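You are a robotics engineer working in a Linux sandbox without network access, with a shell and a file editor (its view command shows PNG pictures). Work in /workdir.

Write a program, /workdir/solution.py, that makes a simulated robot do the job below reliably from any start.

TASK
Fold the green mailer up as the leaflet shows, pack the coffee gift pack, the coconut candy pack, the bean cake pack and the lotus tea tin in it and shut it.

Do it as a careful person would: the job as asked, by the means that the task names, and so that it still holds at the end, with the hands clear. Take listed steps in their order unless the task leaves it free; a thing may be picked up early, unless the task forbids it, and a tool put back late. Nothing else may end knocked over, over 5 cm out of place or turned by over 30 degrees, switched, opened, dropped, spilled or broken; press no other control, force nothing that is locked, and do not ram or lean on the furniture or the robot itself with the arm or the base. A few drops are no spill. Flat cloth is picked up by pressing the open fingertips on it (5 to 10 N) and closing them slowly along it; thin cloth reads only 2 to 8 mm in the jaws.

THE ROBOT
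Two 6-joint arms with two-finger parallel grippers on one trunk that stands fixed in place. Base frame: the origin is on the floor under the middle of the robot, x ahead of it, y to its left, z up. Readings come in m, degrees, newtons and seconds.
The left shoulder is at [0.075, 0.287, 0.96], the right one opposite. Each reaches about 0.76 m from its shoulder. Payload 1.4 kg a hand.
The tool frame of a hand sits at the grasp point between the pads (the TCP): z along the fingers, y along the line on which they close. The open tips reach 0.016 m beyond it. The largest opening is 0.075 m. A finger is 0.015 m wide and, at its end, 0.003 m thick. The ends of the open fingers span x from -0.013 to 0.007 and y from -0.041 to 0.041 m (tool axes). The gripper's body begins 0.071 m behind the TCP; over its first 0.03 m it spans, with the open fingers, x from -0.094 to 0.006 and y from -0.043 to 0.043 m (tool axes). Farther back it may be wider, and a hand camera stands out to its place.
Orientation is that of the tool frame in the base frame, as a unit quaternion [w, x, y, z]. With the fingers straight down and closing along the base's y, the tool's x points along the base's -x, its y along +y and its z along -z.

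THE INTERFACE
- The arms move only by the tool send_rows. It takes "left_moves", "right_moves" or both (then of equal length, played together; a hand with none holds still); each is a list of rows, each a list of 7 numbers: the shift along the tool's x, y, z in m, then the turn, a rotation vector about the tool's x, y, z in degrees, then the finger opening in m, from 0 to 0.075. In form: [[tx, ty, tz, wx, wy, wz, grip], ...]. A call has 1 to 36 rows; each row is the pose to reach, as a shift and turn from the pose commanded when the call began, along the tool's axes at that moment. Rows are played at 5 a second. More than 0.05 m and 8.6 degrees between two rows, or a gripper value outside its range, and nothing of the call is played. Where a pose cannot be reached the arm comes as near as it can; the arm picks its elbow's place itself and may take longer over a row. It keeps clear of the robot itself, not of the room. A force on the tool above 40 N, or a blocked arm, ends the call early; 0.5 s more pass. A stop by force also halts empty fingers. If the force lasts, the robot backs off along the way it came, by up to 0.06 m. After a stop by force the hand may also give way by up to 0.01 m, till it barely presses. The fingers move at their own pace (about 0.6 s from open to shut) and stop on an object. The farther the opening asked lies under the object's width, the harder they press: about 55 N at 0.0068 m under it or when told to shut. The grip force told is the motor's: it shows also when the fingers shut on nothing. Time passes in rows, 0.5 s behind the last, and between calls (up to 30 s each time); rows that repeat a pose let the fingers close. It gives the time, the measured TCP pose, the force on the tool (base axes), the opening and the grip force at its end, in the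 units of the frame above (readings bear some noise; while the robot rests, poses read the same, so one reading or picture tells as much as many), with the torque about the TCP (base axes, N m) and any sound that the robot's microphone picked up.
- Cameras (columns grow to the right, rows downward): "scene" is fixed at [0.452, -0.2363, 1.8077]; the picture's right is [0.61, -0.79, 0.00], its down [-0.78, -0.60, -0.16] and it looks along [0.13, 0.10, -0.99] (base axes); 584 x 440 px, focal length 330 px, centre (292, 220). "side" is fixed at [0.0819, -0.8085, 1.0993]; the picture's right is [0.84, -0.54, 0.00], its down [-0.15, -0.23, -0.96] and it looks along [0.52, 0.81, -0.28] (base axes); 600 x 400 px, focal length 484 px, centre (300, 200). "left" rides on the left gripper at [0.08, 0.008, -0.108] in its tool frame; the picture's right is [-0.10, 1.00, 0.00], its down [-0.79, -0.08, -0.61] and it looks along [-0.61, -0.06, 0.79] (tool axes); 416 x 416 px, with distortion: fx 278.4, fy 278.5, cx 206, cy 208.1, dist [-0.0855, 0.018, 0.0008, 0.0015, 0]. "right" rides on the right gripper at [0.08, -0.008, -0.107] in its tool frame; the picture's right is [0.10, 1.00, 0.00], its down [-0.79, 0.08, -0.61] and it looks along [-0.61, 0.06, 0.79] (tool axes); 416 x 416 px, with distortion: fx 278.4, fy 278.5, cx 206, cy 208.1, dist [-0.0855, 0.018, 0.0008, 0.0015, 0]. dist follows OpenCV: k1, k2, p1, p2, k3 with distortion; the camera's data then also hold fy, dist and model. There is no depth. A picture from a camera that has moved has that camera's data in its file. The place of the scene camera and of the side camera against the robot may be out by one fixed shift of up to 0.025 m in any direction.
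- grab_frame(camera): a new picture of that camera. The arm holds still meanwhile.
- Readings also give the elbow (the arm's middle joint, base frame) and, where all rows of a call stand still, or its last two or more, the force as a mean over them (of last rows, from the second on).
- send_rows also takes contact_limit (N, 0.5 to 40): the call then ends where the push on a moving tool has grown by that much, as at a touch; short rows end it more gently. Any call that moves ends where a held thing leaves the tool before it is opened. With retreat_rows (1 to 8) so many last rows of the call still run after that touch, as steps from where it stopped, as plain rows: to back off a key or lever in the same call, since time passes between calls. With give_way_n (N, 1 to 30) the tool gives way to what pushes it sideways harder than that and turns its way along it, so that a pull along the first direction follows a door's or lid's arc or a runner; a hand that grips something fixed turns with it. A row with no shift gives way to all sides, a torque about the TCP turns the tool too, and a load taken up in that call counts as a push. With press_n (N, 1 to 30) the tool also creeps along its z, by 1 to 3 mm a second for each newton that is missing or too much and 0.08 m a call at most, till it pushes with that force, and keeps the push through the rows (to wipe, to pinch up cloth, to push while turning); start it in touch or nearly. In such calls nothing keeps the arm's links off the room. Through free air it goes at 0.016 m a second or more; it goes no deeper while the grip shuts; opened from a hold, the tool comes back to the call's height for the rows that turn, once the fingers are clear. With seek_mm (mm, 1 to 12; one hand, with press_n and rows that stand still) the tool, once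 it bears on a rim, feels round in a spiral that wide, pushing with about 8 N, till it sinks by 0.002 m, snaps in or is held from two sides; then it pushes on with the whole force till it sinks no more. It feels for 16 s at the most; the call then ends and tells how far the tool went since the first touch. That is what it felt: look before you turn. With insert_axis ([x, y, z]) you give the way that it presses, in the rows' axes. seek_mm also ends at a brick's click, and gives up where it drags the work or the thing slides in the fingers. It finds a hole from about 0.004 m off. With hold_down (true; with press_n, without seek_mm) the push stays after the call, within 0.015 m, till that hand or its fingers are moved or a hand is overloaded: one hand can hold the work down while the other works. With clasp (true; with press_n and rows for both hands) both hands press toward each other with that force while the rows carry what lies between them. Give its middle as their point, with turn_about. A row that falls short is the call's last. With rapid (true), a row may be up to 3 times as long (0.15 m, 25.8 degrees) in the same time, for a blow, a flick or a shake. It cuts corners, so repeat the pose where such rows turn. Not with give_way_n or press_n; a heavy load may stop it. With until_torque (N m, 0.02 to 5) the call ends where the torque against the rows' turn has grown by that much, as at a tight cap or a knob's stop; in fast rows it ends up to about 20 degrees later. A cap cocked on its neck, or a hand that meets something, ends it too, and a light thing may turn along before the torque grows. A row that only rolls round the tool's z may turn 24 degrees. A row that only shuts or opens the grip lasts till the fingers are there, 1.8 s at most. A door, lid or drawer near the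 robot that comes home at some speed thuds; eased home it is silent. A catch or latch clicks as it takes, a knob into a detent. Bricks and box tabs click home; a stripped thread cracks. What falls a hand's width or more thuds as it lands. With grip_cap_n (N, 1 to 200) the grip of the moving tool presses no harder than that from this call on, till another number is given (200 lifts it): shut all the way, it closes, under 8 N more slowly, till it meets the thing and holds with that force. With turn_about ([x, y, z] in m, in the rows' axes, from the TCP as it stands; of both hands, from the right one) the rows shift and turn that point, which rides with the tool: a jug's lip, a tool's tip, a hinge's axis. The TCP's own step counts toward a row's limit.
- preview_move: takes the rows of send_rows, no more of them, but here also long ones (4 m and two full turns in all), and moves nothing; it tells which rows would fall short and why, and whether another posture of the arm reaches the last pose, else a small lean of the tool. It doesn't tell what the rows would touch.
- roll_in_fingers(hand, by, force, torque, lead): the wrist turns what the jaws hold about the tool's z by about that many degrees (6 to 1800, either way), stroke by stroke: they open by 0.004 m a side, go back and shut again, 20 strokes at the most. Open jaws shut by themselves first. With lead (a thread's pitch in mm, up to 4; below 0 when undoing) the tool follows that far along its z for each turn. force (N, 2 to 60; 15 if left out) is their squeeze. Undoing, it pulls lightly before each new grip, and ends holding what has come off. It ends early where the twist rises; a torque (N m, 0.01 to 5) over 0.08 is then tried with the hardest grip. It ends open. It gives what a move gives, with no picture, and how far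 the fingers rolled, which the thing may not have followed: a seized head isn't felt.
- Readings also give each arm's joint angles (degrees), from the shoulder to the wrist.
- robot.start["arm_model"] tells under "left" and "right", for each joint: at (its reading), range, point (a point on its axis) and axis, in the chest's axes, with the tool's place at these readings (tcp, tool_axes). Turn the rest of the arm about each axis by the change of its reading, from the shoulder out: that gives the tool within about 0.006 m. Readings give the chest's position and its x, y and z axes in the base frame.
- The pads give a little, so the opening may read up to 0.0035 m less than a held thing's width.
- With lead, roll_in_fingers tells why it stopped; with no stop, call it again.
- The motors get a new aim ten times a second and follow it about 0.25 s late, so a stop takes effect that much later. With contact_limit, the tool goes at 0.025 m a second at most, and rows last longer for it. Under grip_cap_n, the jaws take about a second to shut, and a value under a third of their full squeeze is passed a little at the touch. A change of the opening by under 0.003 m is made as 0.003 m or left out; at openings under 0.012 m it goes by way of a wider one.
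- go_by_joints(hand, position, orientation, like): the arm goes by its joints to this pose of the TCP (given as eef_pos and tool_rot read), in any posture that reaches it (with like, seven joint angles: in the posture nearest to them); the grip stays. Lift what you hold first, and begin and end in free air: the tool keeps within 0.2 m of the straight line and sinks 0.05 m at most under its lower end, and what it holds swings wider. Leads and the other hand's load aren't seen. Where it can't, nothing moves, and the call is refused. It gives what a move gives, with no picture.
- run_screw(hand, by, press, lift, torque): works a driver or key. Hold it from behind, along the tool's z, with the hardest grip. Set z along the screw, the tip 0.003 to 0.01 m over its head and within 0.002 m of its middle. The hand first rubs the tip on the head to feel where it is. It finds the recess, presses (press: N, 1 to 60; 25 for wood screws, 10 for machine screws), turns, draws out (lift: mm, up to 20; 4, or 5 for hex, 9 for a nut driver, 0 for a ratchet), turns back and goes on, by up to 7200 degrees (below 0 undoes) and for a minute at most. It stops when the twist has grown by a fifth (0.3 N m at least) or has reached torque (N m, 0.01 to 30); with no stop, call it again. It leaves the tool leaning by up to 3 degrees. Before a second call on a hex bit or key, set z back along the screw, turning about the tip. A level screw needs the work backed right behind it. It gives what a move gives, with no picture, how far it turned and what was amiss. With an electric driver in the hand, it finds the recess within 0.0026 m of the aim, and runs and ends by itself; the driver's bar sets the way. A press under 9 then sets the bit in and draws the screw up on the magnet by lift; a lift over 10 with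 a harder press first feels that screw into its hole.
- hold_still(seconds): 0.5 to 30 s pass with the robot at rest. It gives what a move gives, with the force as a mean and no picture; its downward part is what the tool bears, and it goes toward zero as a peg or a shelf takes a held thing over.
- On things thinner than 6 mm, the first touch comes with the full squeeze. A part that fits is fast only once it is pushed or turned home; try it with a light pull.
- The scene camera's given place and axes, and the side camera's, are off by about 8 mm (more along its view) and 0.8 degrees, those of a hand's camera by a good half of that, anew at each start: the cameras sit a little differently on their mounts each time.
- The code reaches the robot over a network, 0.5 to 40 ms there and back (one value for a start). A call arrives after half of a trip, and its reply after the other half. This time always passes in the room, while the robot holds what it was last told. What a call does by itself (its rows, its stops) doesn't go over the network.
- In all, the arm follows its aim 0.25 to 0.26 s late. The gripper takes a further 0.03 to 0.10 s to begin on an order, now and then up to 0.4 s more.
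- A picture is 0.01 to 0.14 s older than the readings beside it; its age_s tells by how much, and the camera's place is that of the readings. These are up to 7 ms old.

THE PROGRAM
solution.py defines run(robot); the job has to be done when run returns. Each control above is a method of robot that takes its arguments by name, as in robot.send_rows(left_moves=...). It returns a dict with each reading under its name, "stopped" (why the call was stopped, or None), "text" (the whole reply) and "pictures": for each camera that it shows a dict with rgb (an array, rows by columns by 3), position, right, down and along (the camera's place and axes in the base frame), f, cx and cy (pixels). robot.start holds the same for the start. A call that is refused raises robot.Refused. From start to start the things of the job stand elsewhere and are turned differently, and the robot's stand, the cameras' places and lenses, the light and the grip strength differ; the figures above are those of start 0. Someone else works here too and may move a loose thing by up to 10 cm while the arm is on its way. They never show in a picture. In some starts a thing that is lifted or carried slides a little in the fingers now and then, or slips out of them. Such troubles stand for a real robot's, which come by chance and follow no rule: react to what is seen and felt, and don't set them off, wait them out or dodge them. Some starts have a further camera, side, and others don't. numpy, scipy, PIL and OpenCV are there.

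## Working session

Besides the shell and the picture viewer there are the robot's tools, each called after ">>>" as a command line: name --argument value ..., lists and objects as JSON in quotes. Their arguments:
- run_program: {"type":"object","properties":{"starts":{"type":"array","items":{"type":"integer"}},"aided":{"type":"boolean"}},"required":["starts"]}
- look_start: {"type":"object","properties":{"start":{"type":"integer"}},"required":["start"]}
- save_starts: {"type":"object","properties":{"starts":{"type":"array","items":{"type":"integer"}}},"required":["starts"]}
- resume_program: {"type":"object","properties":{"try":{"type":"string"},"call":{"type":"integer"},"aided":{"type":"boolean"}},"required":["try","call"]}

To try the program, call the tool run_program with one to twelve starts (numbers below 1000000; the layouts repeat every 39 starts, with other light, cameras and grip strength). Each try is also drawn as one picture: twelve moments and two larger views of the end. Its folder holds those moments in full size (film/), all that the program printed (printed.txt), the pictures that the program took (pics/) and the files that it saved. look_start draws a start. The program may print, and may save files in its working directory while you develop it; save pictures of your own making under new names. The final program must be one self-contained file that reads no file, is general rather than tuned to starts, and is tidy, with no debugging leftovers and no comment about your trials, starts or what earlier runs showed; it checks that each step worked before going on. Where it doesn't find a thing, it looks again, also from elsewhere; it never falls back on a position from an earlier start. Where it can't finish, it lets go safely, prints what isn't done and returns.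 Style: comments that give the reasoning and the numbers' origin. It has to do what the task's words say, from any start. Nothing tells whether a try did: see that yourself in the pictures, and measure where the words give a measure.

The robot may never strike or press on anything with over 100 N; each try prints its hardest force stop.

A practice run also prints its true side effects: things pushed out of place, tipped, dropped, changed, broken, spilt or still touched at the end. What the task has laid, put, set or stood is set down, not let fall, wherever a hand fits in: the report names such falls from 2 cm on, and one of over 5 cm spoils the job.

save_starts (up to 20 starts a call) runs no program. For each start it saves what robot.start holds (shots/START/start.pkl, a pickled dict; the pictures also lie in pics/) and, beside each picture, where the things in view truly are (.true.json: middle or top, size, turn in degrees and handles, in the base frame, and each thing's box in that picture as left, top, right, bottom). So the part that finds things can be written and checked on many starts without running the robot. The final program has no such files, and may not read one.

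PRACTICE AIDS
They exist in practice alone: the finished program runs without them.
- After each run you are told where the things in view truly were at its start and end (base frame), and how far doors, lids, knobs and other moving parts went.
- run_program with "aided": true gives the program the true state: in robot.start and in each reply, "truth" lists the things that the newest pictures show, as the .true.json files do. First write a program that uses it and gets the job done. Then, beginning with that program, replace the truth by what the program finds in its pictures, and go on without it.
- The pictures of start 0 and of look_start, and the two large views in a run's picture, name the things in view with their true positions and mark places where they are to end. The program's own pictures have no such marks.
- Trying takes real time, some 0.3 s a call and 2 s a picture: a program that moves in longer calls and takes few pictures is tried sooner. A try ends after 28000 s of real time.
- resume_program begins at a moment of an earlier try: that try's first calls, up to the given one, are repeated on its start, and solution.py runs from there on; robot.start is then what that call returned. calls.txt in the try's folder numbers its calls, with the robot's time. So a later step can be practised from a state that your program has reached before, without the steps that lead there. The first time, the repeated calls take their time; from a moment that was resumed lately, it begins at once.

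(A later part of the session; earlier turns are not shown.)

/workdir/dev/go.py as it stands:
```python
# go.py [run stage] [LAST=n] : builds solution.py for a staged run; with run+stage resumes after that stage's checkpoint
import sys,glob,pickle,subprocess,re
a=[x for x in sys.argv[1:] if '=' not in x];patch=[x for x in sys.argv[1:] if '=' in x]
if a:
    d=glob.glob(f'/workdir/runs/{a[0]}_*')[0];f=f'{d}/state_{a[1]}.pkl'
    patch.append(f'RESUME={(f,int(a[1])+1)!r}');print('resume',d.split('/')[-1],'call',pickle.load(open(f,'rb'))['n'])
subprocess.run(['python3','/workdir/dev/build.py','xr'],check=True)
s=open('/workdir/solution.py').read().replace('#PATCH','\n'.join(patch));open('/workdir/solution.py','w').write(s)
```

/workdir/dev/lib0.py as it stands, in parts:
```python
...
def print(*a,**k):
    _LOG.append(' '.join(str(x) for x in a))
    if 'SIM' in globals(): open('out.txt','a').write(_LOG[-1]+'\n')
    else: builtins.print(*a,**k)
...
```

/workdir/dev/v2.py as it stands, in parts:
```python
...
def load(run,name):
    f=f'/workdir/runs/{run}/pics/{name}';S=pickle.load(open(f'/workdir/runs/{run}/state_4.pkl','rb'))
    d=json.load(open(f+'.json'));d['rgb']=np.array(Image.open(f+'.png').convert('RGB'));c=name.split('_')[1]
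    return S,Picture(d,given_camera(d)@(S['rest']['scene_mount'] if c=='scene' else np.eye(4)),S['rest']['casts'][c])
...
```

```bash
cd /workdir && cat src/f_fold.py
```

```text
# ---------------------------------------------------------------- folding

class Half:
    """Steps are written for the mailer's left half, worked by the left hand while the right one
    holds; this mirrors them for the other half."""

    def __init__(self, body, side):
        self.body, self.side, self.s = body, side, SIGN[side]
        self.worker, self.holder = body.arms[side], body.other(side)

    def aim(self, p, attitude, gap=0.0, force=(0, 0, 0), finger=0):
        """An aim in the mailer's frame. `finger` 1 or -1 picks the pad on that side of the tool's y."""
        place, mirror = self.body.mailer.place, np.array([1, self.s, 1])
        R = attitude if isinstance(attitude, np.ndarray) else lean(*attitude)
        R = place[:3, :3] @ (R * np.outer(mirror, mirror))
        return Aim(apply(place, mirror * p), R, gap, place[:3, :3] @ (mirror * force),
                   TIP + (0, self.s * finger * gap / 2, 0))

    def reached(self, arm):
        """Where the point that an arm last aimed with now is, in the mailer's frame."""
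        return apply(inverse(self.body.mailer.place), arm.here(arm.aim.tip).p) * (1, self.s, 1)

    def move(self, work=None, hold=None, **how):
        ways = {arm.side: way for arm, way in ((self.worker, work), (self.holder, hold)) if way}
        return self.body.move(**ways, **how)

    def travel(self, work=None, hold=None):
        for arm, aim in ((self.holder, hold), (self.worker, work)):
            if aim and not self.body.travel(**{arm.side: aim}):
                return False
        return True


def observe(body, pictures=None, **folds):
    """Brings the mailer's place, and the creases named with their spreads, up to date."""
    folds = {name.replace('_', ' '): spread for name, spread in folds.items()}
    pictures = pictures or [body.look('scene')]
    fit = Fit(pictures, body.mailer, place=(6, 2), folds=folds, pixels=8)
    if not agrees(fit, 60):
        fit = Fit(pictures, search(pictures[0], body.mailer, 130, range(-40, 41, 3)), place=(6, 2), folds=folds)
    body.mailer = fit.mailer
    return fit


def survey(body):
    """Pictures of the box from the scene camera and from both hands, held before its front corners.
    From above alone, upright walls do not show well."""
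    pictures = []
    for side, s in SIGN.items():
        park(body, side)
    pictures.append(body.look('scene'))
    for side, s in SIGN.items():
        arm, aims = body.arms[side], []
        for toward, distance in ((-55, 420), (-70, 420), (-45, 380), (-80, 380)):
            R = lean(s * toward, 30, s * toward)
            aims.append(Aim(apply(body.mailer.place, (10, 0, 70)) - R @ (distance * unit((-0.4, 0, 1)) + (80, 0, -124)), R, OPEN))
        aim = max(aims, key=lambda aim: min(8, arm.solve(aim)[2]))
        if body.travel(rest=1, **{side: aim}):
            pictures.append(body.look(side))
    keep(body, pictures)
    return pictures


def touch_down(aim, force):
    """Aims that bring a fingertip down on a spot and load it. The last millimetres go slowly,
    since a quicker landing is read as a blow."""
    return [aim.but((0, 0, z)) for z in (8, 4.5, 2, 0)] + [aim.but(force=(0, 0, -1.5)), aim.but(force=(0, 0, -force))]


def square_up(body, target, spot=None):
    """Drags the blank with both hands, pressing on two spots, until it lies square at the target."""
    for _ in range(8):
        start = body.mailer.place
        angle, shift = yaw_of(inverse(start) @ target), (target - start)[:3, 3]
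        if abs(angle) < 2.5 and np.abs(shift).max() < 9:
            return
        x, y = spot or (np.clip(420 - start[0, 3], 0, 150), 75)
        spots = {side: np.array([x, y * s, CARD + 1]) for side, s in SIGN.items()}
        share = min(1, 80 / max(np.linalg.norm(apply(target, p) - apply(start, p)) for p in spots.values()))
        goal = pose(start[:3, 3] + share * shift, start[:3, :3] @ rot_z(share * angle))
        above, down, drag, up = {}, {}, {}, {}
        for side, p in spots.items():
            # Card grips the table about as well as the fingertips grip card: it follows by 70 %.
            way = apply(goal, p) - apply(start, p)
            way = way / 0.7 + 4 * unit(way)
            first = Aim(apply(start, p) - 0.15 * way, lean(-90 * SIGN[side], 32, 0), 0)
            last, pull = first.but(way), 2.5 * (unit(way) - UP)
            above[side], down[side] = first.but((0, 0, 25)), touch_down(first, 2.5)
            drag[side] = [first.but(force=pull), last.but(force=pull), last.but(force=-2.5 * UP)]
            up[side] = [last, last.but((0, 0, 25))]
        for side in SIGN:
            body.travel(**{side: above[side]})
        if body.move(**down) and body.move(step=12, **drag):
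            body.mailer.place = goal
        body.move(**up)
        observe(body)
        check('slid')
    raise Failed('the blank does not slide square')


def press(half, p, attitude, gap=0.0, force=12):
    """The holding hand pins the card to the table with its fingertips."""
    spot = half.aim((*p, CARD + 1), attitude, gap)
    half.travel(hold=spot.but((0, 0, 28)))
    half.move(hold=touch_down(spot, force))


def let_go(half, away=(0, 0, 30)):
    light = half.holder.aim.but(force=(0, 0, 0))
    away = half.aim(away, (0, 0, 0)).p - half.body.mailer.place[:3, 3]
    half.move(hold=[light.but(force=-2 * UP), light, light.but(10 * UP), light.but(away)], step=25)


def catch_edge(half, x, y, attitude, gap, push):
    """Nothing gets under a flap that lies flat on the table. So a finger is pressed against its cut
    edge, from outside along y, and takes it up by friction. Returns the finger's y and z at the touch."""
    def pad(y, z, inward=0.0, up=0.0):
        return half.aim((x, y, z), attitude, gap, (0, -inward, up), 1)

    half.travel(pad(y + 10, 30))
    half.move([pad(y + 10, z) for z in (9, 6, 4, 2)] + [pad(y + 10, 2, 0, -1)], rest=1)
    low = half.reached(half.worker)[2]
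    # A tip that slides quickly over the table rises and misses the edge; one that starts up quickly loses it.
    half.move([pad(y + 9, low, 0, -1.5), pad(y + 2, low, 2, -1.5), pad(y, low, 4, -1.5), pad(y, low, push + 1, -1.5)],
              step=1.3, rest=1)
    y = half.reached(half.worker)[1]
    half.move([pad(y, low, push)], rest=1)
    half.move([pad(y, low + 5, push, 0.3)], step=1.25)
    check('edge y %.1f z %.1f' % (y, low))
    return y, low


def lift_wing(half):
    """Bends the lid's wing up far enough for its crease to keep a bend."""
    attitude, radius = (-13, 35, 0), 140 - WING_Y
    y, low = catch_edge(half, 180, 140, attitude, 60, 6)
    half.move([half.aim((180, y - radius + radius * cos(a), low + radius * sin(a)), attitude, 60,
                        rot_x(0.6 * a) @ (0, -6, 1), 1) for a in range(10, 43, 4)], step=5)
    y, z = half.reached(half.worker)[1:]
    half.move([half.worker.aim.but(force=(0, 0, 0))]
              + [half.aim(p, attitude, 60, finger=1) for p in ((180, y + 15, z + 5), (180, 155, z + 15))], step=12)


def between(table, at):
    """Reads a row of numbers off a table {key: row} between its keys."""
    return tuple(np.interp(at, list(table), column) for column in zip(*table.values()))


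def fork(half, angle, gap, finger=1, radius=110, y=75, force=(0, 0), at=None):
    """The working hand round the lid from its side. Finger 1 is the one behind the lid; the
    force is given toward the robot and downward."""
    roll, rise = between({0: (0, -10), 20: (5, -6), 50: (35, 5), 70: (62, 15), 85: (85, 20), 115: (115, 24),
                          135: (135, 30)}, angle)
    R = rot_y(-roll) @ rot_z(-rise) @ lean(-90, np.interp(angle, (0, 20, 50, 80), (66, 75, 82, 90)), 0)
    lid = rot_y(-angle)
    p = np.array([WALL_X, y, CARD / 2]) + lid @ (radius, 0, -finger * CARD / 2)
    return half.aim(p if at is None else at, R, gap, (-force[0], 0, -force[1]), finger)


def fold_back_wall(half):
    press(half, (180, -40), (25, 35, 20), force=9)
    lift_wing(half)
    let_go(half)
    check('wing')
    press(half, (-10, -30), (30, 38, 60), force=10)
    half.travel(fork(half, 0, OPEN, at=(178, 160, 30)))
    half.move([fork(half, 0, OPEN, at=(178, y, z)) for y, z in ((155, 9), (150, 5.5), (145, 3.5))], step=12)
    half.move([fork(half, 0, OPEN, at=p) for p in ((178, 110, 3.5), (172, 75, 5))], step=6)
    check('under')
    half.move([fork(half, a, np.interp(a, (20, 80), (OPEN, 20))) for a in range(5, 91, 5)], step=15)
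    check('raised')


def facing(forward, tilt):
    """Jaws that close along x, the fingertips swung forward and toward the middle; the camera is outside."""
    return rot_y(-forward) @ lean(-90, tilt, -90)


def pinch(half, angle, gap=0, push=0, rise=28, y=72, radius=112):
    """The working hand square on the lid. It pushes along the lid, whose crease would buckle otherwise."""
    along = rot_y(-angle) @ (1, 0, 0)
    return half.aim((WALL_X, y, CARD / 2) + radius * along, rot_y(-angle) @ rot_z(-rise) @ lean(-90, 90, 0), gap, -push * along)


# A wall springs back by 40 % of its fold, so it has to go to 150 degrees to stay upright. From
# 135 on its ears bear on the side flaps. Angles, and the N mm they took in pressing trials:
OVER_FOLD = ((138, 330), (143, 600), (147, 950), (151, 1350))


def crease_back_wall(half):
    """Rolls the lid over with the far hand; the near one, which can push harder, presses the wall."""
    body, near = half.body, Half(half.body, half.holder.side)
    half.move([pinch(half, 90, 20)])
    half.move([pinch(half, 90)], rest=2)
    half.move([pinch(half, 90, push=6)])
    let_go(half, (-20, -40, 50))
    park(body, near.side)
    rolled = [pinch(half, a).but(force=-6 * UP) for a in range(90, 136, 5)]
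    half.move(rolled, step=15, rest=1)
    body.mailer.folds['back'] = 135
    observe(body, back=3, lid=3)
    check('over')

    def on(angle, force=0.0, off=0.0):
        p = (WALL_X, 20, CARD / 2) + rot_y(-angle) @ (50, 0, -4.5 - off)
        return near.aim(p, facing(0, 22), 0, rot_y(-angle - 6) @ UP * force)

    near.travel(on(133, 0, 30))
    near.move([on(133, 0, 4), on(134, 2)], step=5)
    for angle, torque in OVER_FOLD:
        near.move([on(angle + 2, torque / 50)], step=3, rest=2)
        check('press %d' % angle)
    near.move([on(146, 10), on(138, 3), on(133, 0, 8), on(133, 0, 40)], step=10)
    near.move([near.worker.aim.but((0, -20 * half.s, 40))])
    park(body, near.side)
    half.move([aim.but(force=-2 * UP) for aim in rolled[::-1]], step=15)
    half.move([pinch(half, 90), pinch(half, 90, 25)], rest=2)
    body.mailer.folds['back'] = 88
    observe(body, back=4, lid=3)
    check('back')


def fold_front_wall(half, target):
    """The front wall lies flat and nothing gets under it. But with the back wall set, laying the lid
    back tips the floor up, and the near hand can pinch the front wall in the air."""
    body, near = half.body, Half(half.body, half.holder.side)
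    half.move([pinch(half, 75, 25, rise=20)] + [fork(half, a, 25, -1) for a in range(65, 24, -5)], step=10, rest=1)
    body.mailer.folds.update(floor=56, back=72, lid=0)
    observe(body, floor=8, back=8, lid=2)
    tilt, radius = body.mailer.folds['floor'], 44
    check('tipped %.0f' % tilt)

    def grip(tilt, angle, gap=0, radius=radius, down=0):
        p = (WALL_X, 20, CARD / 2) + rot_y(tilt) @ (-2 * WALL_X, 0, 0) + rot_y(angle) @ (-radius, 0, 0)
        return near.aim(p, facing(90 - angle, 22), gap, -down * UP)

    seized = [grip(tilt, tilt, gap, r).but(R=grip(tilt, 64).R) for gap, r in ((OPEN, 95), (OPEN, radius), (0, radius))]
    near.travel(seized[0])
    near.move(seized[1:2], rest=1)
    near.move(seized[2:], rest=3)
    check('gripped')
    body.mailer.place = target
    lowering = ((0.8 * tilt, 66, 35), (0.6 * tilt, 68, 45), (0.45 * tilt, 72, 55), (0.27 * tilt, 76, 65), (8, 80, 72))
    near.move([grip(t, a) for t, a, _ in lowering], [fork(half, lid, 25, 0) for _, _, lid in lowering], step=12)
    near.move([grip(3, 82), grip(0, 85), grip(0, 90, down=5)], [pinch(half, 75, 25, rise=20)], step=4, rest=1)
    body.mailer.folds.update(floor=0, front=90, back=75)
    at = near.reached(near.worker)
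    radius = at[2] - CARD / 2
    body.mailer.place = target @ pose((at[0] + WALL_X, 0, 0))
    check('landed')
    half.move([pinch(half, 75, rise=20)], rest=2)
    half.move([pinch(half, 75, push=7, rise=20)])
    near.move([grip(0, a, 0, radius, 4) for a in (96, 102, 107)], step=6, rest=1)
    check('rolled')

    def on(angle, force, forward=0, gap=40, off=0):
        """The pad that is nearer the robot, on the wall's outer face."""
        p = (-WALL_X, 20, CARD / 2) + rot_y(angle) @ (-radius - 2, 0, -CARD / 2 - off)
        return near.aim(p, facing(forward, 22), gap, rot_y(angle + 5) @ UP * force, -1)

    near.move([on(107, 4, -17, 0), on(112, 4.5, -16, 10), on(118, 5, -13, 22), on(126, 5, -8), on(134, 5.5)], step=3, rest=1)
    check('opened')
    for angle, torque in OVER_FOLD:
        near.move([on(angle + 2, torque / radius)], step=3, rest=2)
        check('press %d' % angle)
    near.move([on(146, 10), on(138, 4), on(125, 2), on(110, 1, gap=60), on(90, 0, gap=60, off=12)], step=10)
    near.move([near.worker.aim.but((0, 0, 45))])
    half.move([pinch(half, 76, rise=20), pinch(half, 86, rise=20), pinch(half, 86, 50, rise=20)], rest=1)
    half.move([pinch(half, 86, 50, rise=20, y=165)])
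    body.mailer.folds.update(front=87, back=85)
    observe(body, survey(body), front=6, back=6, lid=5)
    check('walls')


def wall_grip(half, gap=0, down=0, z=38, tilt=0):
    """The holding hand on the top of the front wall; `tilt` tips the box about its back edge."""
    p = (WALL_X, -55, 0) + rot_y(tilt) @ (-2 * WALL_X, 0, z)
    return half.aim(p, rot_y(tilt - 2) @ lean(90, 46, 90), gap, -down * UP)


def hold_wall(half, down=10):
    """Pinched and pressed down, the box can neither slide nor turn."""
    half.travel(hold=wall_grip(half, 50, z=85))
    half.move(hold=[wall_grip(half, 50)])
    half.move(hold=[wall_grip(half)], rest=2)
    half.move(hold=[wall_grip(half, down=down)])


def release_wall(half):
    light = half.holder.aim.but(force=(0, 0, 0))
    half.move(hold=[light])
    half.move(hold=[light.but(gap=40)], rest=1)
    half.move(hold=[light.but((0, -20 * half.s, 55), gap=40)])


def fold_ear(half, end):
    """Sweeps the ear at the front (end -1) or back (1) in, and on to 168 degrees; it springs back to 88.
    The fingertips stay low, where they hardly tilt the wall."""
    name = f'{half.side} {"front" if end < 0 else "back"} ear'

    def behind(angle, push=0.0, z=15, off=0, attitude=None):
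        along, normal = np.array([-end * sin(angle), cos(angle), 0]), np.array([-end * cos(angle), -sin(angle), 0])
        p = (end * WALL_X, EAR_Y, z) + np.interp(angle, (20, 90), (41, 36)) * along - (4.5 + 2 * sin(angle) ** 2 + off) * normal
        forward = np.interp(angle, (0, 170), (14, -8)) if end < 0 else 25
        return half.aim(p, attitude or facing(forward, 38), 0, push * normal)

    if end < 0:
        half.travel(behind(-35, z=65))
        half.move([behind(-35)], step=15)
        first = -30
    else:
        # The lid's wing hangs over this ear: a flatter hand has to bring it out from under it first.
        def flat(angle, push=0.0):
            return behind(angle, push, attitude=(np.interp(angle, (20, 85), (-84, -66)), 52, np.interp(angle, (20, 85), (0, 24))))
        out = np.array([0, 35 * half.s, 10])
        half.travel(flat(-35).but(out))
        half.move([flat(-35)], step=15)
        half.move([flat(a, np.interp(a, (0, 30), (0, 1.5))) for a in range(-30, 101, 10)], step=8, rest=1)
        check('stroke')
        half.move([flat(50), flat(50).but(2 * out)], step=20)
        half.body.mailer.folds[name] = 55
        half.travel(behind(45, z=30).but(out))
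        half.move([behind(45).but(out / 2), behind(50)], step=12)
        first = 60
    half.move([behind(a, np.interp(a, (0, 30), (0, 1.5))) for a in (*range(first, 161, 10), 168)], step=8, rest=1)
    check('ear')
    half.move([behind(a, off=3) for a in range(150, 89, -20)] + [behind(105, off=22, z=40).but((-end * 10, 0, 0))], step=15)
    half.body.mailer.folds[name] = 88


def side_jaws(half, y, z, tilt, gap=0.0, force=(0, 0), forward=15):
    """The tip of the inner finger at a side wall; the hand leans forward too, to stay clear of the lid."""
    return half.aim((-20, y, z), rot_y(-forward) @ lean(-90, tilt, 0), gap, (0, *force), -1)


def raise_side(half, hold):
    """Tipping the box takes the side flap off the table, so the fingers can get under it.
    hold(tilt, down) is the aim of the other hand, which has the box in its jaws."""
    def under(angle):
        radius = np.interp(angle, (34, 90), (102, 106))
        return side_jaws(half, SIDE_Y + radius * cos(angle) + 4 * sin(angle), radius * sin(angle) + 1,
                         np.interp(angle, (20, 90), (45, 30)), force=(-0.6 * sin(angle), 0.6 * cos(angle)))

    half.travel(side_jaws(half, 243, 30, 45))
    half.move(hold=[hold(0, 0)])
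    half.move([side_jaws(half, 238, 8, 47)], [hold(t, 0) for t in (5, 10, 15)], step=10, rest=1)
    check('tipped')
    half.move([side_jaws(half, 216, 7, 47), under(9), under(14)], step=6)
    check('under')
    half.move([under(18), under(22), under(26)], [hold(t, 0) for t in (10, 5, 0)], step=10)
    half.move(hold=[hold(0, 10)])
    half.move([under(a) for a in range(34, 91, 8)], step=12)
    check('%s up' % half.side)


# How a side wall and its ears stand once the tabs are in their slots.
LOCKED = {'outer': 89.5, 'top': 81, 'inner': 98.5, 'front ear': 89.5, 'back ear': 89.5}


def roll_side(half):
    """Rolls the inner wall over the ears and works its tabs into their slots. True if they clicked."""
    def over(angle):
        """The inner wall is this far from upright. The outer finger stays behind the outer wall."""
        radius, tilt = np.interp(angle, (0, 90), (42, 36)), np.interp(angle, (90, 120, 145, 160), (30, 20, 10, 0))
        normal = np.array([-cos(angle), -sin(angle)])
        y, z = (np.interp(angle, (0, 110), (SIDE_Y, 96.5)), 60) + radius * np.array([-sin(angle), cos(angle)]) - 3 * normal
        outside = SIDE_Y + np.interp(angle, (0, 40, 110, 160), (2, 12, 12, 4))
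        force = np.interp(angle, (60, 120), (1.3, 2.5)) * normal * (angle < 100, 1)
        return side_jaws(half, y, z, tilt, max(0, outside - y) / cos(tilt), force, np.interp(angle, (100, 160), (15, 25)))

    def jaws(y, z, tilt, gap=0.0, down=0):
        return side_jaws(half, y, z, tilt, gap, (0, -down), 25)

    half.move([over(a) for a in range(10, 161, 10)], step=7)
    check('%s over' % half.side)
    # The tabs now stand on the floor, 20 degrees short. To pass over it the inner wall must rise by
    # 3 mm, and then sink by as much into the slots. Shut jaws that roll shift it against the outer wall so.
    clicks, firm, full = half.body.clicks, {'grip_cap_n': 25}, {'grip_cap_n': 200}
    for _ in range(3):
        half.move([jaws(82, 30, -20, 34)], swing=4, rest=1, options=full)
        half.move([jaws(84, 30, -20)], rest=3, options=firm)
        half.move([jaws(90, 31, -10), jaws(94, 31, 0), jaws(95, 31, 4)], swing=3, rest=1)
        check('rolled gap %.1f' % half.worker.gap)
        if half.worker.gap < 12:
            half.move([jaws(93, 31, 2, 13)], rest=1, options=full)
            half.move([jaws(94, 31, 2)], rest=3, options=firm)
            half.move([jaws(95, 29, -20, down=4)], swing=3, rest=2)
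            check('down gap %.1f' % half.worker.gap)
        if half.body.clicks > clicks:
            break
    half.move([jaws(80, 31, 0, 40)], rest=1, options=full)
    half.move([jaws(80, 85, 0, 40)])
    check('side')
    half.body.mailer.folds.update({f'{half.side} {name}': angle for name, angle in LOCKED.items()}, front=89.5, back=89.5)
    return half.body.clicks > clicks


def fold_sides(near, far):
    """The first side is folded while the far hand holds the lid upright: a back wall that leans
    lifts its ear into the way. After that the finished side keeps the wall up."""
    def by_lid(tilt, down, gap=0, y=72):
        return pinch(far, np.interp(tilt, (0, 5, 15), (90, 71, 60)), gap, down, rise=14, y=y)

    far.travel(by_lid(3, 0, 50, 165))
    far.move([by_lid(3, 0, 50)])
    far.move([by_lid(3, 0)], rest=2)
    far.body.mailer.folds['back'] = 88
    raise_side(near, by_lid)
    roll_side(near)
    far.move([by_lid(0, 0), by_lid(1, 0), by_lid(1, 0, 50)], rest=1)
    far.move([by_lid(1, 0, 50, 165)])
    check('first side')
    hold_wall(far)
    raise_side(far, lambda tilt, down: wall_grip(far, 0, down, tilt=tilt))
    roll_side(far)
    release_wall(far)
```

```bash
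cd /workdir && cat src/g_goods.py src/h_lid.py
```

```text
# ---------------------------------------------------------------- seeing the goods

COFFEE, CANDY, CAKE, TIN = 'coffee gift pack', 'coconut candy pack', 'bean cake pack', 'lotus tea tin'
# Length, width and height as they lie.
SIZES = {COFFEE: (80, 42, 22), CANDY: (66, 38, 18), CAKE: (56, 36, 18), TIN: (42, 42, 21)}
CELL = 2.0


def ramp(values, none, full):
    return np.clip((values - none) / (full - none), 0, 1)


def disc(size):
    return cv2.getStructuringElement(cv2.MORPH_ELLIPSE, (size, size))


def likeness(name, light, green, yellow):
    """How much each spot has this thing's colours, from the logarithms of its brightness and colour
    ratios against the table's. Measured: coffee -0.6, -0.05, 0; cake -0.3, -0.5, -0.1; candy
    0.65, 0.24, -0.2; the tin's rim 0.1, -0.1, -0.3. Sheen takes them all toward white."""
    if name == COFFEE:
        return ramp(np.abs(cv2.blur(green, (5, 5))), 0.2, 0.12) * ramp(cv2.blur(light, (5, 5)), 0.35, 0.15)
    if name == CAKE:
        return ramp(green, -0.06, -0.18) * ramp(yellow - green / 2, -0.16, -0.04)
    if name == CANDY:
        return ramp(light, -0.3, 0.1) * ramp(green, 0.05, 0.15) * ramp(yellow, -0.03, -0.1) * ramp(yellow, -0.45, -0.35)
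    return ramp(yellow - green / 2, -0.1, -0.2) * ramp(green, 0.16, 0.06) * ramp(yellow, -0.12, -0.22)


def outline(name, angle, slant=(0, 0)):
    """A thing's shape on a grid of cells, and a ring round it. Seen at a slant, its top and
    its foot lie that far from its middle."""
    length, width, _ = SIZES[name]
    rim = ([(cos(a) * width / 2, sin(a) * width / 2) for a in range(0, 360, 15)] if name == TIN else
           [(x * length / 2, y * width / 2) for x in (-1, 1) for y in (-1, 1)])
    rim = np.array(rim) @ rot_z(angle)[:2, :2].T
    corners = cv2.convexHull(np.int32((np.vstack([rim + slant, rim - slant])[:, ::-1] / CELL + 40) * 4 + 2))
    shape = cv2.resize(cv2.fillPoly(np.zeros((324, 324), np.float32), [corners], 1.0), (81, 81), interpolation=cv2.INTER_AREA)
    return shape, cv2.dilate(shape, disc(13)) - cv2.dilate(shape, disc(5))


def coffee_print(angle):
    """The frame and the letters on the coffee pack as measured on pictures, drawn 4 dots to the mm."""
    ink = cv2.rectangle(np.zeros((648, 648), np.uint8), (176, 251), (472, 397), 255, 5)
    for text, at, size, stroke in (('CA', (196, 326), 2.25, 11), ('PHE', (311, 326), 2.25, 11), ('40g', (290, 366), 1.15, 5)):
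        cv2.putText(ink, text, at, cv2.FONT_HERSHEY_SIMPLEX, size, 255, stroke)
    ink = cv2.warpAffine(ink, cv2.getRotationMatrix2D((323.5, 323.5), angle - 90, 1), ink.shape)
    return cv2.GaussianBlur(cv2.resize(np.float32(ink), (81, 81), interpolation=cv2.INTER_AREA), (0, 0), 1.0)


def mean_under(image, mask):
    return cv2.matchTemplate(image, mask / mask.sum(), cv2.TM_CCORR)


def correlation(image, pattern, mask):
    pattern = mask * (pattern - (mask * pattern).sum() / mask.sum())
    spread = np.maximum(mean_under(image * image, mask) - mean_under(image, mask) ** 2, 0.06 ** 2)   # more than the grain's
    return cv2.matchTemplate(image, pattern, cv2.TM_CCORR) / np.sqrt(spread * mask.sum() * (pattern ** 2).sum())


def spot(picture, name, near, reach, hidden=None, partly=False):
    """The pose of a thing's foot within `reach` (along x, y) of a point, or None. It has to fill its
    shape with its own colours or with glare, and to have table or card round it. The coffee pack is
    as brown as the table, so it is known by its print. What the mailer `hidden` covers is left out."""
    height = SIZES[name][2] * (1 if name == COFFEE else 0.5)
    x, y = (centre + CELL * np.arange(-round(r / CELL) - 40, round(r / CELL) + 41) for centre, r in zip(near, reach))
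    grid = np.stack([*np.meshgrid(x, y, indexing='ij'), np.full((len(x), len(y)), TABLE + 1 + height)], -1)
    pixels = picture.project(grid).astype(np.float32)
    pixels[apply(inverse(picture.camera), grid)[..., 2] < 20] = -9
    light, green, yellow, kind = (cv2.remap(image, pixels[..., 0], pixels[..., 1], cv2.INTER_LINEAR)
                                  for image in (picture.logs[..., 1], picture.green, picture.yellow, picture.evidence))
    table, shown = kind < -0.5, light > 1
    if hidden:
        shown &= cv2.remap(picture.silhouette(hidden), pixels[..., 0], pixels[..., 1], cv2.INTER_NEAREST) == 0
    if table.sum() < 300:
        return None
    shade = np.where(table, light, np.median(light[table]))
    light = light - cv2.medianBlur(np.uint8(np.clip(shade * 40, 0, 255)), 61) / np.float32(40)
    green, yellow = green - np.median(green[table]), yellow - np.median(yellow[table])
    own = likeness(name, light, green, yellow) * shown
    glare = ramp(yellow, -0.12, -0.2) * ramp(light, -0.7, -0.4) * (kind < 0.5) * shown
    filled = cv2.morphologyEx(np.maximum(own, glare), cv2.MORPH_CLOSE, disc(5))
    brighter, yellower = (cv2.morphologyEx(image, cv2.MORPH_TOPHAT, disc(9)) for image in (light, yellow))
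    marks = ramp(brighter, 0, 1.4) * (1 - likeness(CANDY, light, green, yellow)) + ramp(yellower, 0, 0.5)
    marks = cv2.GaussianBlur(np.minimum(marks, 0.8), (0, 0), 0.8)

    def score(angle, slant, window):
        shape, ring = outline(name, angle, slant)
        true = mean_under(own[window], shape)
        if name == COFFEE:
            free = ramp(mean_under(np.abs(kind[window]), ring), 0.3, 0.6)
            return correlation(marks[window], coffee_print(angle), shape) * free * ramp(true, 0.12, 0.35)
        free = mean_under((np.abs(kind) * (1 - filled))[window], ring)
        return mean_under(filled[window], shape) * np.sqrt(np.abs(free) * (0.4 + 0.6 * free)) * ramp(true, 0.03, 0.2)

    def best_match(angles, slant, window):
        scores = {angle: score(angle, slant, window) for angle in ((0,) if name == TIN else angles)}
        angle = max(scores, key=lambda a: scores[a].max())
        at = np.unravel_index(scores[angle].argmax(), scores[angle].shape)
        return scores[angle].max(), angle, np.add(at, [w.start for w in window])

    _, angle, at = best_match(range(0, 360, 8) if name == COFFEE else range(-90, 90, 15), (0, 0), (slice(0, None),) * 2)
    ray = grid[at[0] + 40, at[1] + 40] - picture.camera[:3, 3]
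    window = tuple(slice(max(0, i - 12), i + 93) for i in at)
    best, angle, at = best_match(range(angle - 16, angle + 17, 2), ray[:2] / ray[2] * (SIZES[name][2] - height), window)
    picture.score = best
    return on_table(x[at[0] + 40], y[at[1] + 40], angle) if best > (0.4 if partly else 0.55 if name == COFFEE else 0.62) else None


# ---------------------------------------------------------------- packing

# Everything goes in side by side on the floor, held by jaws that close along the box. For each
# thing: where it is let go (x, y), the y it is then pushed to, the side that the jaws span, and
# their squeeze. The fingers are too thick to set a thing down near a side wall; hence the push.
# Wings and tuck leave x from -50 and y within 90 free. The cake would keep a dent from 7 N on.
SLOTS = {COFFEE: (5, 42, 61, 42, 14), CANDY: (6, -44, -63, 38, 14), CAKE: (-18, -2, -2, 56, 4), TIN: (30, -2, -2, 42, 14)}


def reaching(x):
    """The hand leans back so far that its body clears the upright lid with the fingertips at x."""
    return lean(0, 31 + 0.42 * x, 0)


def grasp(name, place, gap):
    """The hand on a thing that stands at `place`; the aim's point is the middle of its foot."""
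    R = reaching(SLOTS[name][0])
    return Aim(place[:3, 3], place[:3, :3] @ R, gap, tip=TIP - R.T @ (2, 0, 7.5))


def hover(aim):
    return aim.but(45 * UP - 25 * aim.R[:, 2])


def choose_grasp(body, side, name, place):
    """Of the turns that give the same grip, the one with most room for the arm. If need be the
    hand comes askew: the closing jaws then set the thing straight."""
    arm, others = body.arms[side], body.other(side).balls()
    frames = np.array(list(body.mailer.frames().values()))

    def room(choice):
        aim = grasp(name, choice[0], OPEN)
        (q, _, low), (above, _, high) = arm.solve(aim.but(12 * UP)), arm.solve(hover(aim))
        return (min(low, high, 20, *(body.clearance(side, one, OPEN, frames, others) + 12 for one in (q, above)))
                - abs(yaw_of(choice[0])) / 60 - abs(choice[1]) / 2)

    turns = range(-90, 91, 15) if name == TIN else (-90, 90) if name == CAKE else (0, 180)
    skews = (0, -10, 10, -20, 20) if name in (COFFEE, CANDY) else (0,)
    return max(((place @ pose(R=rot_z(angle + skew)), skew) for angle in turns for skew in skews), key=room)[0]


def follow_box(body):
    """Goes by the scene camera alone only if the box has clearly been moved."""
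    known = body.mailer
    observe(body)
    if apart(body.mailer.place, known.place) < 12:
        body.mailer = known


def find(body, name, closely):
    """Looks for a thing outside the box with the scene camera, and failing that with the hand cameras."""
    place = None if closely else spot(body.look('scene'), name, (430, -30), (250, 560), body.mailer)
    for y in (330, 170, 470):
        for side, s in SIGN.items():
            if place is None and body.travel(rest=1, **{side: Aim((330, s * y, 960), lean(0, 8, 0), OPEN)}):
                place = spot(body.look(side), name, (430, s * y), (220, 200), body.mailer)
                park(body, side)
    return place


def pick(body, side, name, place):
    """Takes hold of a thing, going by a last look from just above it. Returns its pose, or None."""
    place = choose_grasp(body, side, name, place)
    for _ in range(4):
        body.travel(rest=1, **{side: hover(grasp(name, place, OPEN))})
        seen = spot(body.look(side), name, place[:2, 3], (130, 130), body.mailer)
        if seen is None:
            return None
        seen = choose_grasp(body, side, name, seen)
        off, place = inverse(place) @ seen, seen
        log('seen', name, place[:2, 3], yaw_of(place), off[:2, 3])
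        if np.linalg.norm(off[:2, 3]) < 15 and abs(yaw_of(off)) < 20:
            break
    else:
        return None
    aim, (width, squeeze) = grasp(name, place, OPEN), SLOTS[name][3:]
    body.move(step=12, rest=1, **{side: [hover(aim).but(-20 * UP), aim.but(6 * UP), aim]})
    body.move(**{side: [aim.but(gap=width + 12)]})
    body.move(rest=4, options={'grip_cap_n': squeeze}, **{side: [aim.but(gap=0)]})
    check('grip %.1f' % body.arms[side].gap)
    return place if abs(body.arms[side].gap - width + 1) < 5 else None


def stow(body, side, name, place):
    """Carries a thing low over the table to the side of the box, over the wall, and sets it down."""
    (x, y, end, width, _), arm, s = SLOTS[name], body.arms[side], SIGN[side]

    def at(x, y, z, gap=0):
        return grasp(name, body.mailer.place @ pose((x, y, z)), gap)

    def held(*aims, **how):
        body.carrying = True
        moved = body.move(**{side: aims}, **how)
        body.carrying = False
        return moved and arm.gap > width - 7

    def finger(y, z):
        return Aim(apply(body.mailer.place, (x, y, z)), body.mailer.place[:3, :3] @ reaching(x), 0)

    # The lid's flat wings stand out to y = 140, and the hand is 43 wide either way.
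    start = apply(inverse(body.mailer.place), place[:3, 3])
    lane = s * max(s * start[1], 215)
    lifted = grasp(name, place, 0).but(32 * UP)
    if not held(lifted, lifted.but(p=at(start[0], lane, 32).p), at(x - 20, lane, 32), at(x - 20, s * 180, 36), at(x - 20, s * 160, 78)):
        return False
    follow_box(body)
    if not held(at(x - 12, y, 78), at(x - 3, y, 68), at(x, y, 35), step=14) or not held(at(x, y, 10), at(x, y, CARD - 0.5), step=6, rest=1):
        return False
    check('set down')
    body.move(rest=2, options={'grip_cap_n': 200}, **{side: [at(x, y, CARD, width + 7)]})
    body.move(step=10, **{side: [at(x - 2, y, 34, width + 7)]})
    if end != y:
        way = np.sign(end)
        behind, last = y - way * (width / 2 + 13), end - way * (width / 2 + 3)
        body.move(**{side: [finger(behind, 42)]}, rest=2)
        body.move(step=7, rest=1, **{side: [finger(behind, 11), finger(last, 11)]})
        check('pushed')
        body.move(step=12, **{side: [finger(last - way * 8, 13), finger(last - way * 8, 40)]})
    body.move(**{side: [arm.aim.but((-20, 0, 70))]})
    return True


def lost(body, side, name):
    """Opens a hand that has missed or lost a thing and draws it back."""
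    arm = body.arms[side]
    body.move(options={'grip_cap_n': 200}, rest=2, **{side: [arm.here().but(gap=max(arm.gap, SLOTS[name][3] + 12))]})
    body.move(**{side: [arm.aim.but(70 * UP)]})


def pack(body):
    for name in SLOTS:
        taken = False
        for attempt in range(7):
            park(body)
            follow_box(body)
            if taken and spot(body.look('scene'), name, body.mailer.place[:2, 3], (45, 80), partly=True) is not None:
                break
            place = find(body, name, attempt % 3 == 2)
            log('found', name, None if place is None else (place[:2, 3], yaw_of(place)))
            if place is None and taken:     # walls and lid can hide what lies in the box
                break
            if place is not None:
                side = 'left' if place[1, 3] > body.mailer.place[1, 3] else 'right'
                place = pick(body, side, name, place)
                taken = taken or place is not None
                if place is None or not stow(body, side, name, place):
                    lost(body, side, name)
        else:
            raise Failed(f'the {name} is not in the box')
        check('packed')


# ---------------------------------------------------------------- shutting

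HINGE = np.array([WALL_X, 0, LID_X - WALL_X + CARD / 2])
LID, TUCK = TUCK_X - LID_X, 51.3
# Here both hands reach the lid from their sides.
SHUTTING_PLACE = on_table(385, 0, 0)


def bring_to_middle(body):
    """The hand on the side it has to go to draws the box along by its front wall."""
    for _ in range(3):
        off = inverse(SHUTTING_PLACE) @ body.mailer.place
        if np.abs(off[:2, 3]).max() < 14 and abs(yaw_of(off)) < 5:
            return
        half = Half(body, 'left' if off[1, 3] > 0 else 'right')
        hold_wall(half, 0)
        body.mailer.place = SHUTTING_PLACE
        half.move(hold=[wall_grip(half)], step=12, swing=3, rest=1)
        release_wall(half)
        observe(body, survey(body), lid=3)
        check('middle')
    raise Failed('the box does not slide to where it can be shut')


def sideways(angle, rise=22):
    """Jaws round a panel that leans this far toward the robot, with the hand beside the box."""
    return rot_y(-90 - angle) @ rot_z(-rise) @ lean(-90, 90, 0)


def on_tuck(lid, tuck, radius, y, off=0.0):
    """A point of the tuck, `off` its middle plane toward the outside."""
    return HINGE + (0, y, 0) + rot_y(-lid) @ (LID * UP + rot_y(-tuck) @ (off, 0, radius))


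def against(half, aims, **how):
    """The holding hand answers the working hand's sideways push, so the box stays where it is."""
    grip = half.holder.aim
    return half.move(aims, [grip.but(force=(*-aim.force[:2], grip.force[2])) for aim in aims], **how)


# A crease yields at about 1.1 N mm for each mm of its length: 190 for the tuck, 110 for a wing.

def crease_tuck(half):
    """Bends the tuck no farther than it needs to get in: its springing back is what holds the lid shut.
    The hand turns later than the tuck, or the fingers would ride up on its rim."""
    def behind(angle, torque=0.0, out=0):
        return half.aim(on_tuck(0, angle, 40, 48 + out, 5), sideways(np.interp(angle, (20, 100), (-10, 45))), 0,
                        rot_y(-angle) @ (-torque / 36, 0, 0))

    half.travel(behind(-30, out=70))
    half.move([behind(-30)])
    for first, last in ((-20, 20), (30, 60), (70, 100)):
        against(half, [behind(a, np.interp(a, (0, 20, 100), (0, 160, 190))) for a in range(first, last + 1, 10)], step=8, swing=8, rest=1)
        check('tuck %d' % last)
    against(half, [behind(80, 110), behind(60, 30), behind(40), behind(20)], step=15, swing=15)
    half.move([behind(20, out=70)])
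    half.body.mailer.folds['tuck'] = 50
    check('tuck')


def fold_wing(half):
    """Sweeps a wing forward and squeezes it onto the lid; it springs back to 90 degrees."""
    def sweep(angle, torque=0.0, out=0, wider=0):
        """The finger nearer the robot follows the wing; the other one stays behind the lid."""
        along, normal = np.array([-sin(angle), cos(angle), 0]), np.array([-cos(angle), -sin(angle), 0])
        p = (WALL_X, WING_Y + out, 116) + 37 * along - (np.interp(angle, (0, 60), (4.5, 2)) + wider) * normal
        gap = 45 if angle <= 90 else WALL_X + np.interp(angle, (90, 130, 170), (8.5, 6, 1)) - p[0]
        return half.aim(p, sideways(0), gap, torque / 37 * normal, -1)

    half.travel(sweep(-40, out=40))
    half.move([sweep(-40)], step=15)
    check('at wing')
    for first, last in ((-30, 40), (50, 90), (100, 130), (140, 170)):
        against(half, [sweep(a, np.interp(a, (0, 20, 130, 160), (0, 90, 110, 0))) for a in range(first, last + 1, 10)], step=8, rest=1)
        check('wing %d gap %.1f' % (last, half.worker.gap))
    half.move([sweep(a, wider=3) for a in (150, 130, 110, 90)] + [sweep(90, out=50)], step=15)
    half.body.mailer.folds[half.side + ' wing'] = 90
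    check('wing')


def seize(half, grip, out, down):
    """Takes a panel from the side and presses the box on the table by it."""
    half.travel(grip.but(half.body.mailer.place[:3, 1] * out * half.s, gap=50))
    half.move([grip.but(gap=50)])
    half.move([grip], rest=2)
    half.move([grip.but(force=-down * UP)])


def unhand(half, out):
    grip = half.worker.aim.but(force=(0, 0, 0))
    half.move([grip, grip, grip.but(gap=24), grip.but(gap=24), grip.but(half.body.mailer.place[:3, 1] * out * half.s, gap=24)])


def by_tuck(half, lid, tuck, down=0):
    return half.aim(on_tuck(lid, tuck, 22, 68), sideways(min(64, lid + tuck)), 0, -down * UP)


def crease_lid(body):
    left, right = (Half(body, side) for side in SIGN)
    seize(left, pinch(left, 90, rise=22), 95, 9)
    crease_tuck(right)
    fold_wing(right)
    unhand(left, 95)
    seize(right, by_tuck(right, 0, 50), 60, 5)
    check('tuck held')
    fold_wing(left)
    unhand(right, 60)


def on_flap(half, lid, tuck, torque=0.0, lid_torque=0.0):
    """The nearer finger on the tuck, with the force that gives both creases these torques. Once the
    tuck is square the other finger bears on the lid, so the first cannot slip off the rim."""
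    gap, forward = 52, 26
    radius = min(40, (gap * cos(lid - forward) - 5.3) / sin(tuck))      # 5.3: half the card and the tip's corner
    across = torque / radius
    along = (lid_torque - across * (radius + LID * cos(tuck))) / (LID * sin(tuck))
    return half.aim(on_tuck(lid, tuck, radius, 10, CARD / 2), facing(forward, 35), gap,
                    rot_y(-lid - tuck) @ (-across, 0, along), -1)


def lower_lid(half):
    """Brings the lid half way down with a finger on the tuck. While the tuck is too steep for
    that, the other hand draws it forward."""
    other, folds = Half(half.body, half.holder.side), half.body.mailer.folds
    steep = folds['lid'] + folds['tuck'] < 68
    if steep:
        seize(other, by_tuck(other, folds['lid'], folds['tuck']), 60, 5)
        other.move([by_tuck(other, (folds['lid'] + 25) / 2, 48, 5), by_tuck(other, 25, 45, 4)], step=6, rest=1)
        folds.update(lid=25, tuck=45)
    lid, tuck = folds['lid'], folds['tuck']
    landing = on_flap(half, lid, tuck)
    half.travel(landing.but(30 * UP))
    half.move([landing.but(5 * UP), landing, on_flap(half, lid + 1, tuck + 3, 50, 200)], step=10)
    check('landed')
    if steep:
        unhand(other, 60)
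    half.move([on_flap(half, a, max(54, tuck + 6), 60, 200) for a in np.linspace(lid, 46, 4)[1:]], step=8, rest=1)
    folds.update(lid=46, tuck=54)
    check('handed')


def tuck_in(half):
    """Bends the tuck under while the lid goes down. Its rim passes the front wall's top with the
    lid at 63 degrees, and has to be at 103 by then; 112 leaves 8 mm to spare."""
    extra = np.zeros(3)
    for lid, tuck in ((50, 65), (53, 78), (54, 90), (55, 100), (57, 108), (60, 111), (63, 112), (66, 110)):
        aim = on_flap(half, lid, tuck, np.interp(tuck, (45, 80), (0, 200)), 200)
        for _ in range(3):
            half.move([aim.but(force=aim.force + extra)], step=5, rest=2)
            # The arm gives by about 5 mm a newton, so what it lacks in place it lacks in force.
            error = (aim.p - half.worker.here(aim.tip).p) * (1, 0, 1)
            check('bend %d %d e%s f%s gap %.0f' % (lid, tuck, error[::2], (aim.force + extra)[::2], half.worker.gap))
            extra = np.clip(extra + 0.14 * error, -3, 3)
            if np.linalg.norm(error) < 3.5:
                break
        if np.linalg.norm(error) > 10:
            half.move([aim.but((-15, 0, 15), force=(0, 0, 0), gap=OPEN), aim.but((-15, 0, 80), force=(0, 0, 0), gap=OPEN)])
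            return

    def on_lid(lid, down, forward=14, gap=62):
        return half.aim(on_tuck(lid, 0, -42, 10, 5.3), facing(forward, 35), gap, -down * UP, 1)

    half.move([on_lid(70, 3, 20, 52), on_lid(74, 3), on_lid(80, 4), on_lid(86, 5), on_lid(90, 7), on_lid(90, 9)], step=4, rest=2)
    check('pressed')
    half.move([on_lid(90, 0), on_lid(80, 0)], step=5)
    half.move([on_lid(80, 0).but((-20, 0, 70))])


def see_lid(body):
    """The lid's and the tuck's angles, by the best of several starting guesses."""
    pictures, fits = survey(body), []
    for lid, tuck in ((0, 48), (15, 55), (30, 55), (45, 55), (60, 60), (90, 88)):
        guess = search(pictures[0], Mailer(body.mailer.place, {**body.mailer.folds, 'lid': lid, 'tuck': tuck}), 45, range(-9, 10, 3))
        fits.append(Fit(pictures, guess, place=(6, 2), folds={'lid': 6, 'tuck': 8}))
    log('lid fits', [(round(f.mailer.folds['lid']), round(f.mailer.folds['tuck']), f.matched, f.denied) for f in fits])
    body.mailer = max(fits, key=lambda fit: fit.matched - 4 * fit.denied).mailer
    return body.mailer.folds['lid']


def shut_lid(body):
    half, other = (Half(body, side) for side in SIGN)
    for _ in range(4):
        if see_lid(body) > 82:
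            return
        check('lid seen')
        bring_to_middle(body)
        lower_lid(half)
        # The other hand stands on the table behind the box, which would slide away otherwise. It is
        # turned by its fingers' taper, so that a finger's back lies flat on the wall.
        stop = other.aim((WALL_X + 10, -25, 0), facing(6, 38) @ rot_x(17))
        other.travel(stop.but((12, 0, 35)))
        other.move([stop.but((8, 0, 10))] + touch_down(stop, 12))
        check('stop')
        tuck_in(half)
        let_go(half, (10, 0, 40))
        check('off')
    if see_lid(body) <= 82:
        raise Failed('the lid does not stay shut')
```

```bash
cd /workdir && python3 dev/go.py && cat dev/build.py && ls dev && cat dev/f.sh && nproc && python3 -c "
import pickle
L=pickle.load(open('layouts.pkl','rb'))
print(type(L)); 
k=list(L)[0] if isinstance(L,dict) else 0
print(L[k])
"
```

```text
import sys,glob
src=''.join(open(f).read() for f in sorted(glob.glob('/workdir/src/*.py')))
if len(sys.argv)>1:
    src=src.replace('\ndef run(robot):','\ndef run_final(robot):')
    src+=open('/workdir/dev/harness.py').read()+''.join(open(f'/workdir/dev/{a}.py').read() for a in sys.argv[1:])
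compile(src,'solution.py','exec')
open('/workdir/solution.py','w').write(src)
BOX
avg.npy
build.py
c1.py
c2.py
c3.py
c4.py
c5.py
cal
cal8.pkl
colF.npz
colS.pkl
colfit.py
colfit2.py
d1.py
d2.py
d3.py
d4.py
d5.py
des.py
dry.py
e1.py
e10.py
e2.py
e3.py
e4.py
e5.py
e6.py
e7.py
e8.py
e9.py
f.sh
fake.py
fits.pkl
flat.py
g1.py
g3.py
g4.py
g5.py
go.py
harness.py
kcal.py
l.sh
layouts.pkl
ld.py
lib0.py
mk.py
mont.py
o.sh
rect.py
showavg.py
stiff.py
t1.py
tips.py
v1.py
v2.py
v3.py
ws.py
x1.py
x10.py
x11.py
x12.py
x13.py
x14.py
x15.py
x16.py
x2.py
x3.py
x4.py
x5.py
x6.py
x7.py
x8.py
x9.py
xr.py
#!/bin/bash
# f.sh RUN_startN [from-regex] [lines] : compact log without routine lines
for d in /workdir/runs/$1*; do echo "== $(basename $d)"
sed -E 's/ (rt|lt|ri|li|ro|lo|lw|rw|back|front|[lr][fb]e)=(8[0-9]|9[0-9])//g; s/\| est\(.*//; s/ t0\)/)/g' $d/out.txt | sed -n "/${2:-.}/,\$p" | grep -vE '^ +~|^ +\^|^checkpoint|press 1(38|43|47)|^Traceback|try: exp|step\(b\)|in run$|in experiment$' | head -${3:-40} | cut -c1-${4:-170}; done
2Traceback (most recent call last):
  File "<string>", line 3, in <module>
    L=pickle.load(open('layouts.pkl','rb'))
                  ~~~~^^^^^^^^^^^^^^^^^^^^
FileNotFoundError: [Errno 2] No such file or directory: 'layouts.pkl'
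```

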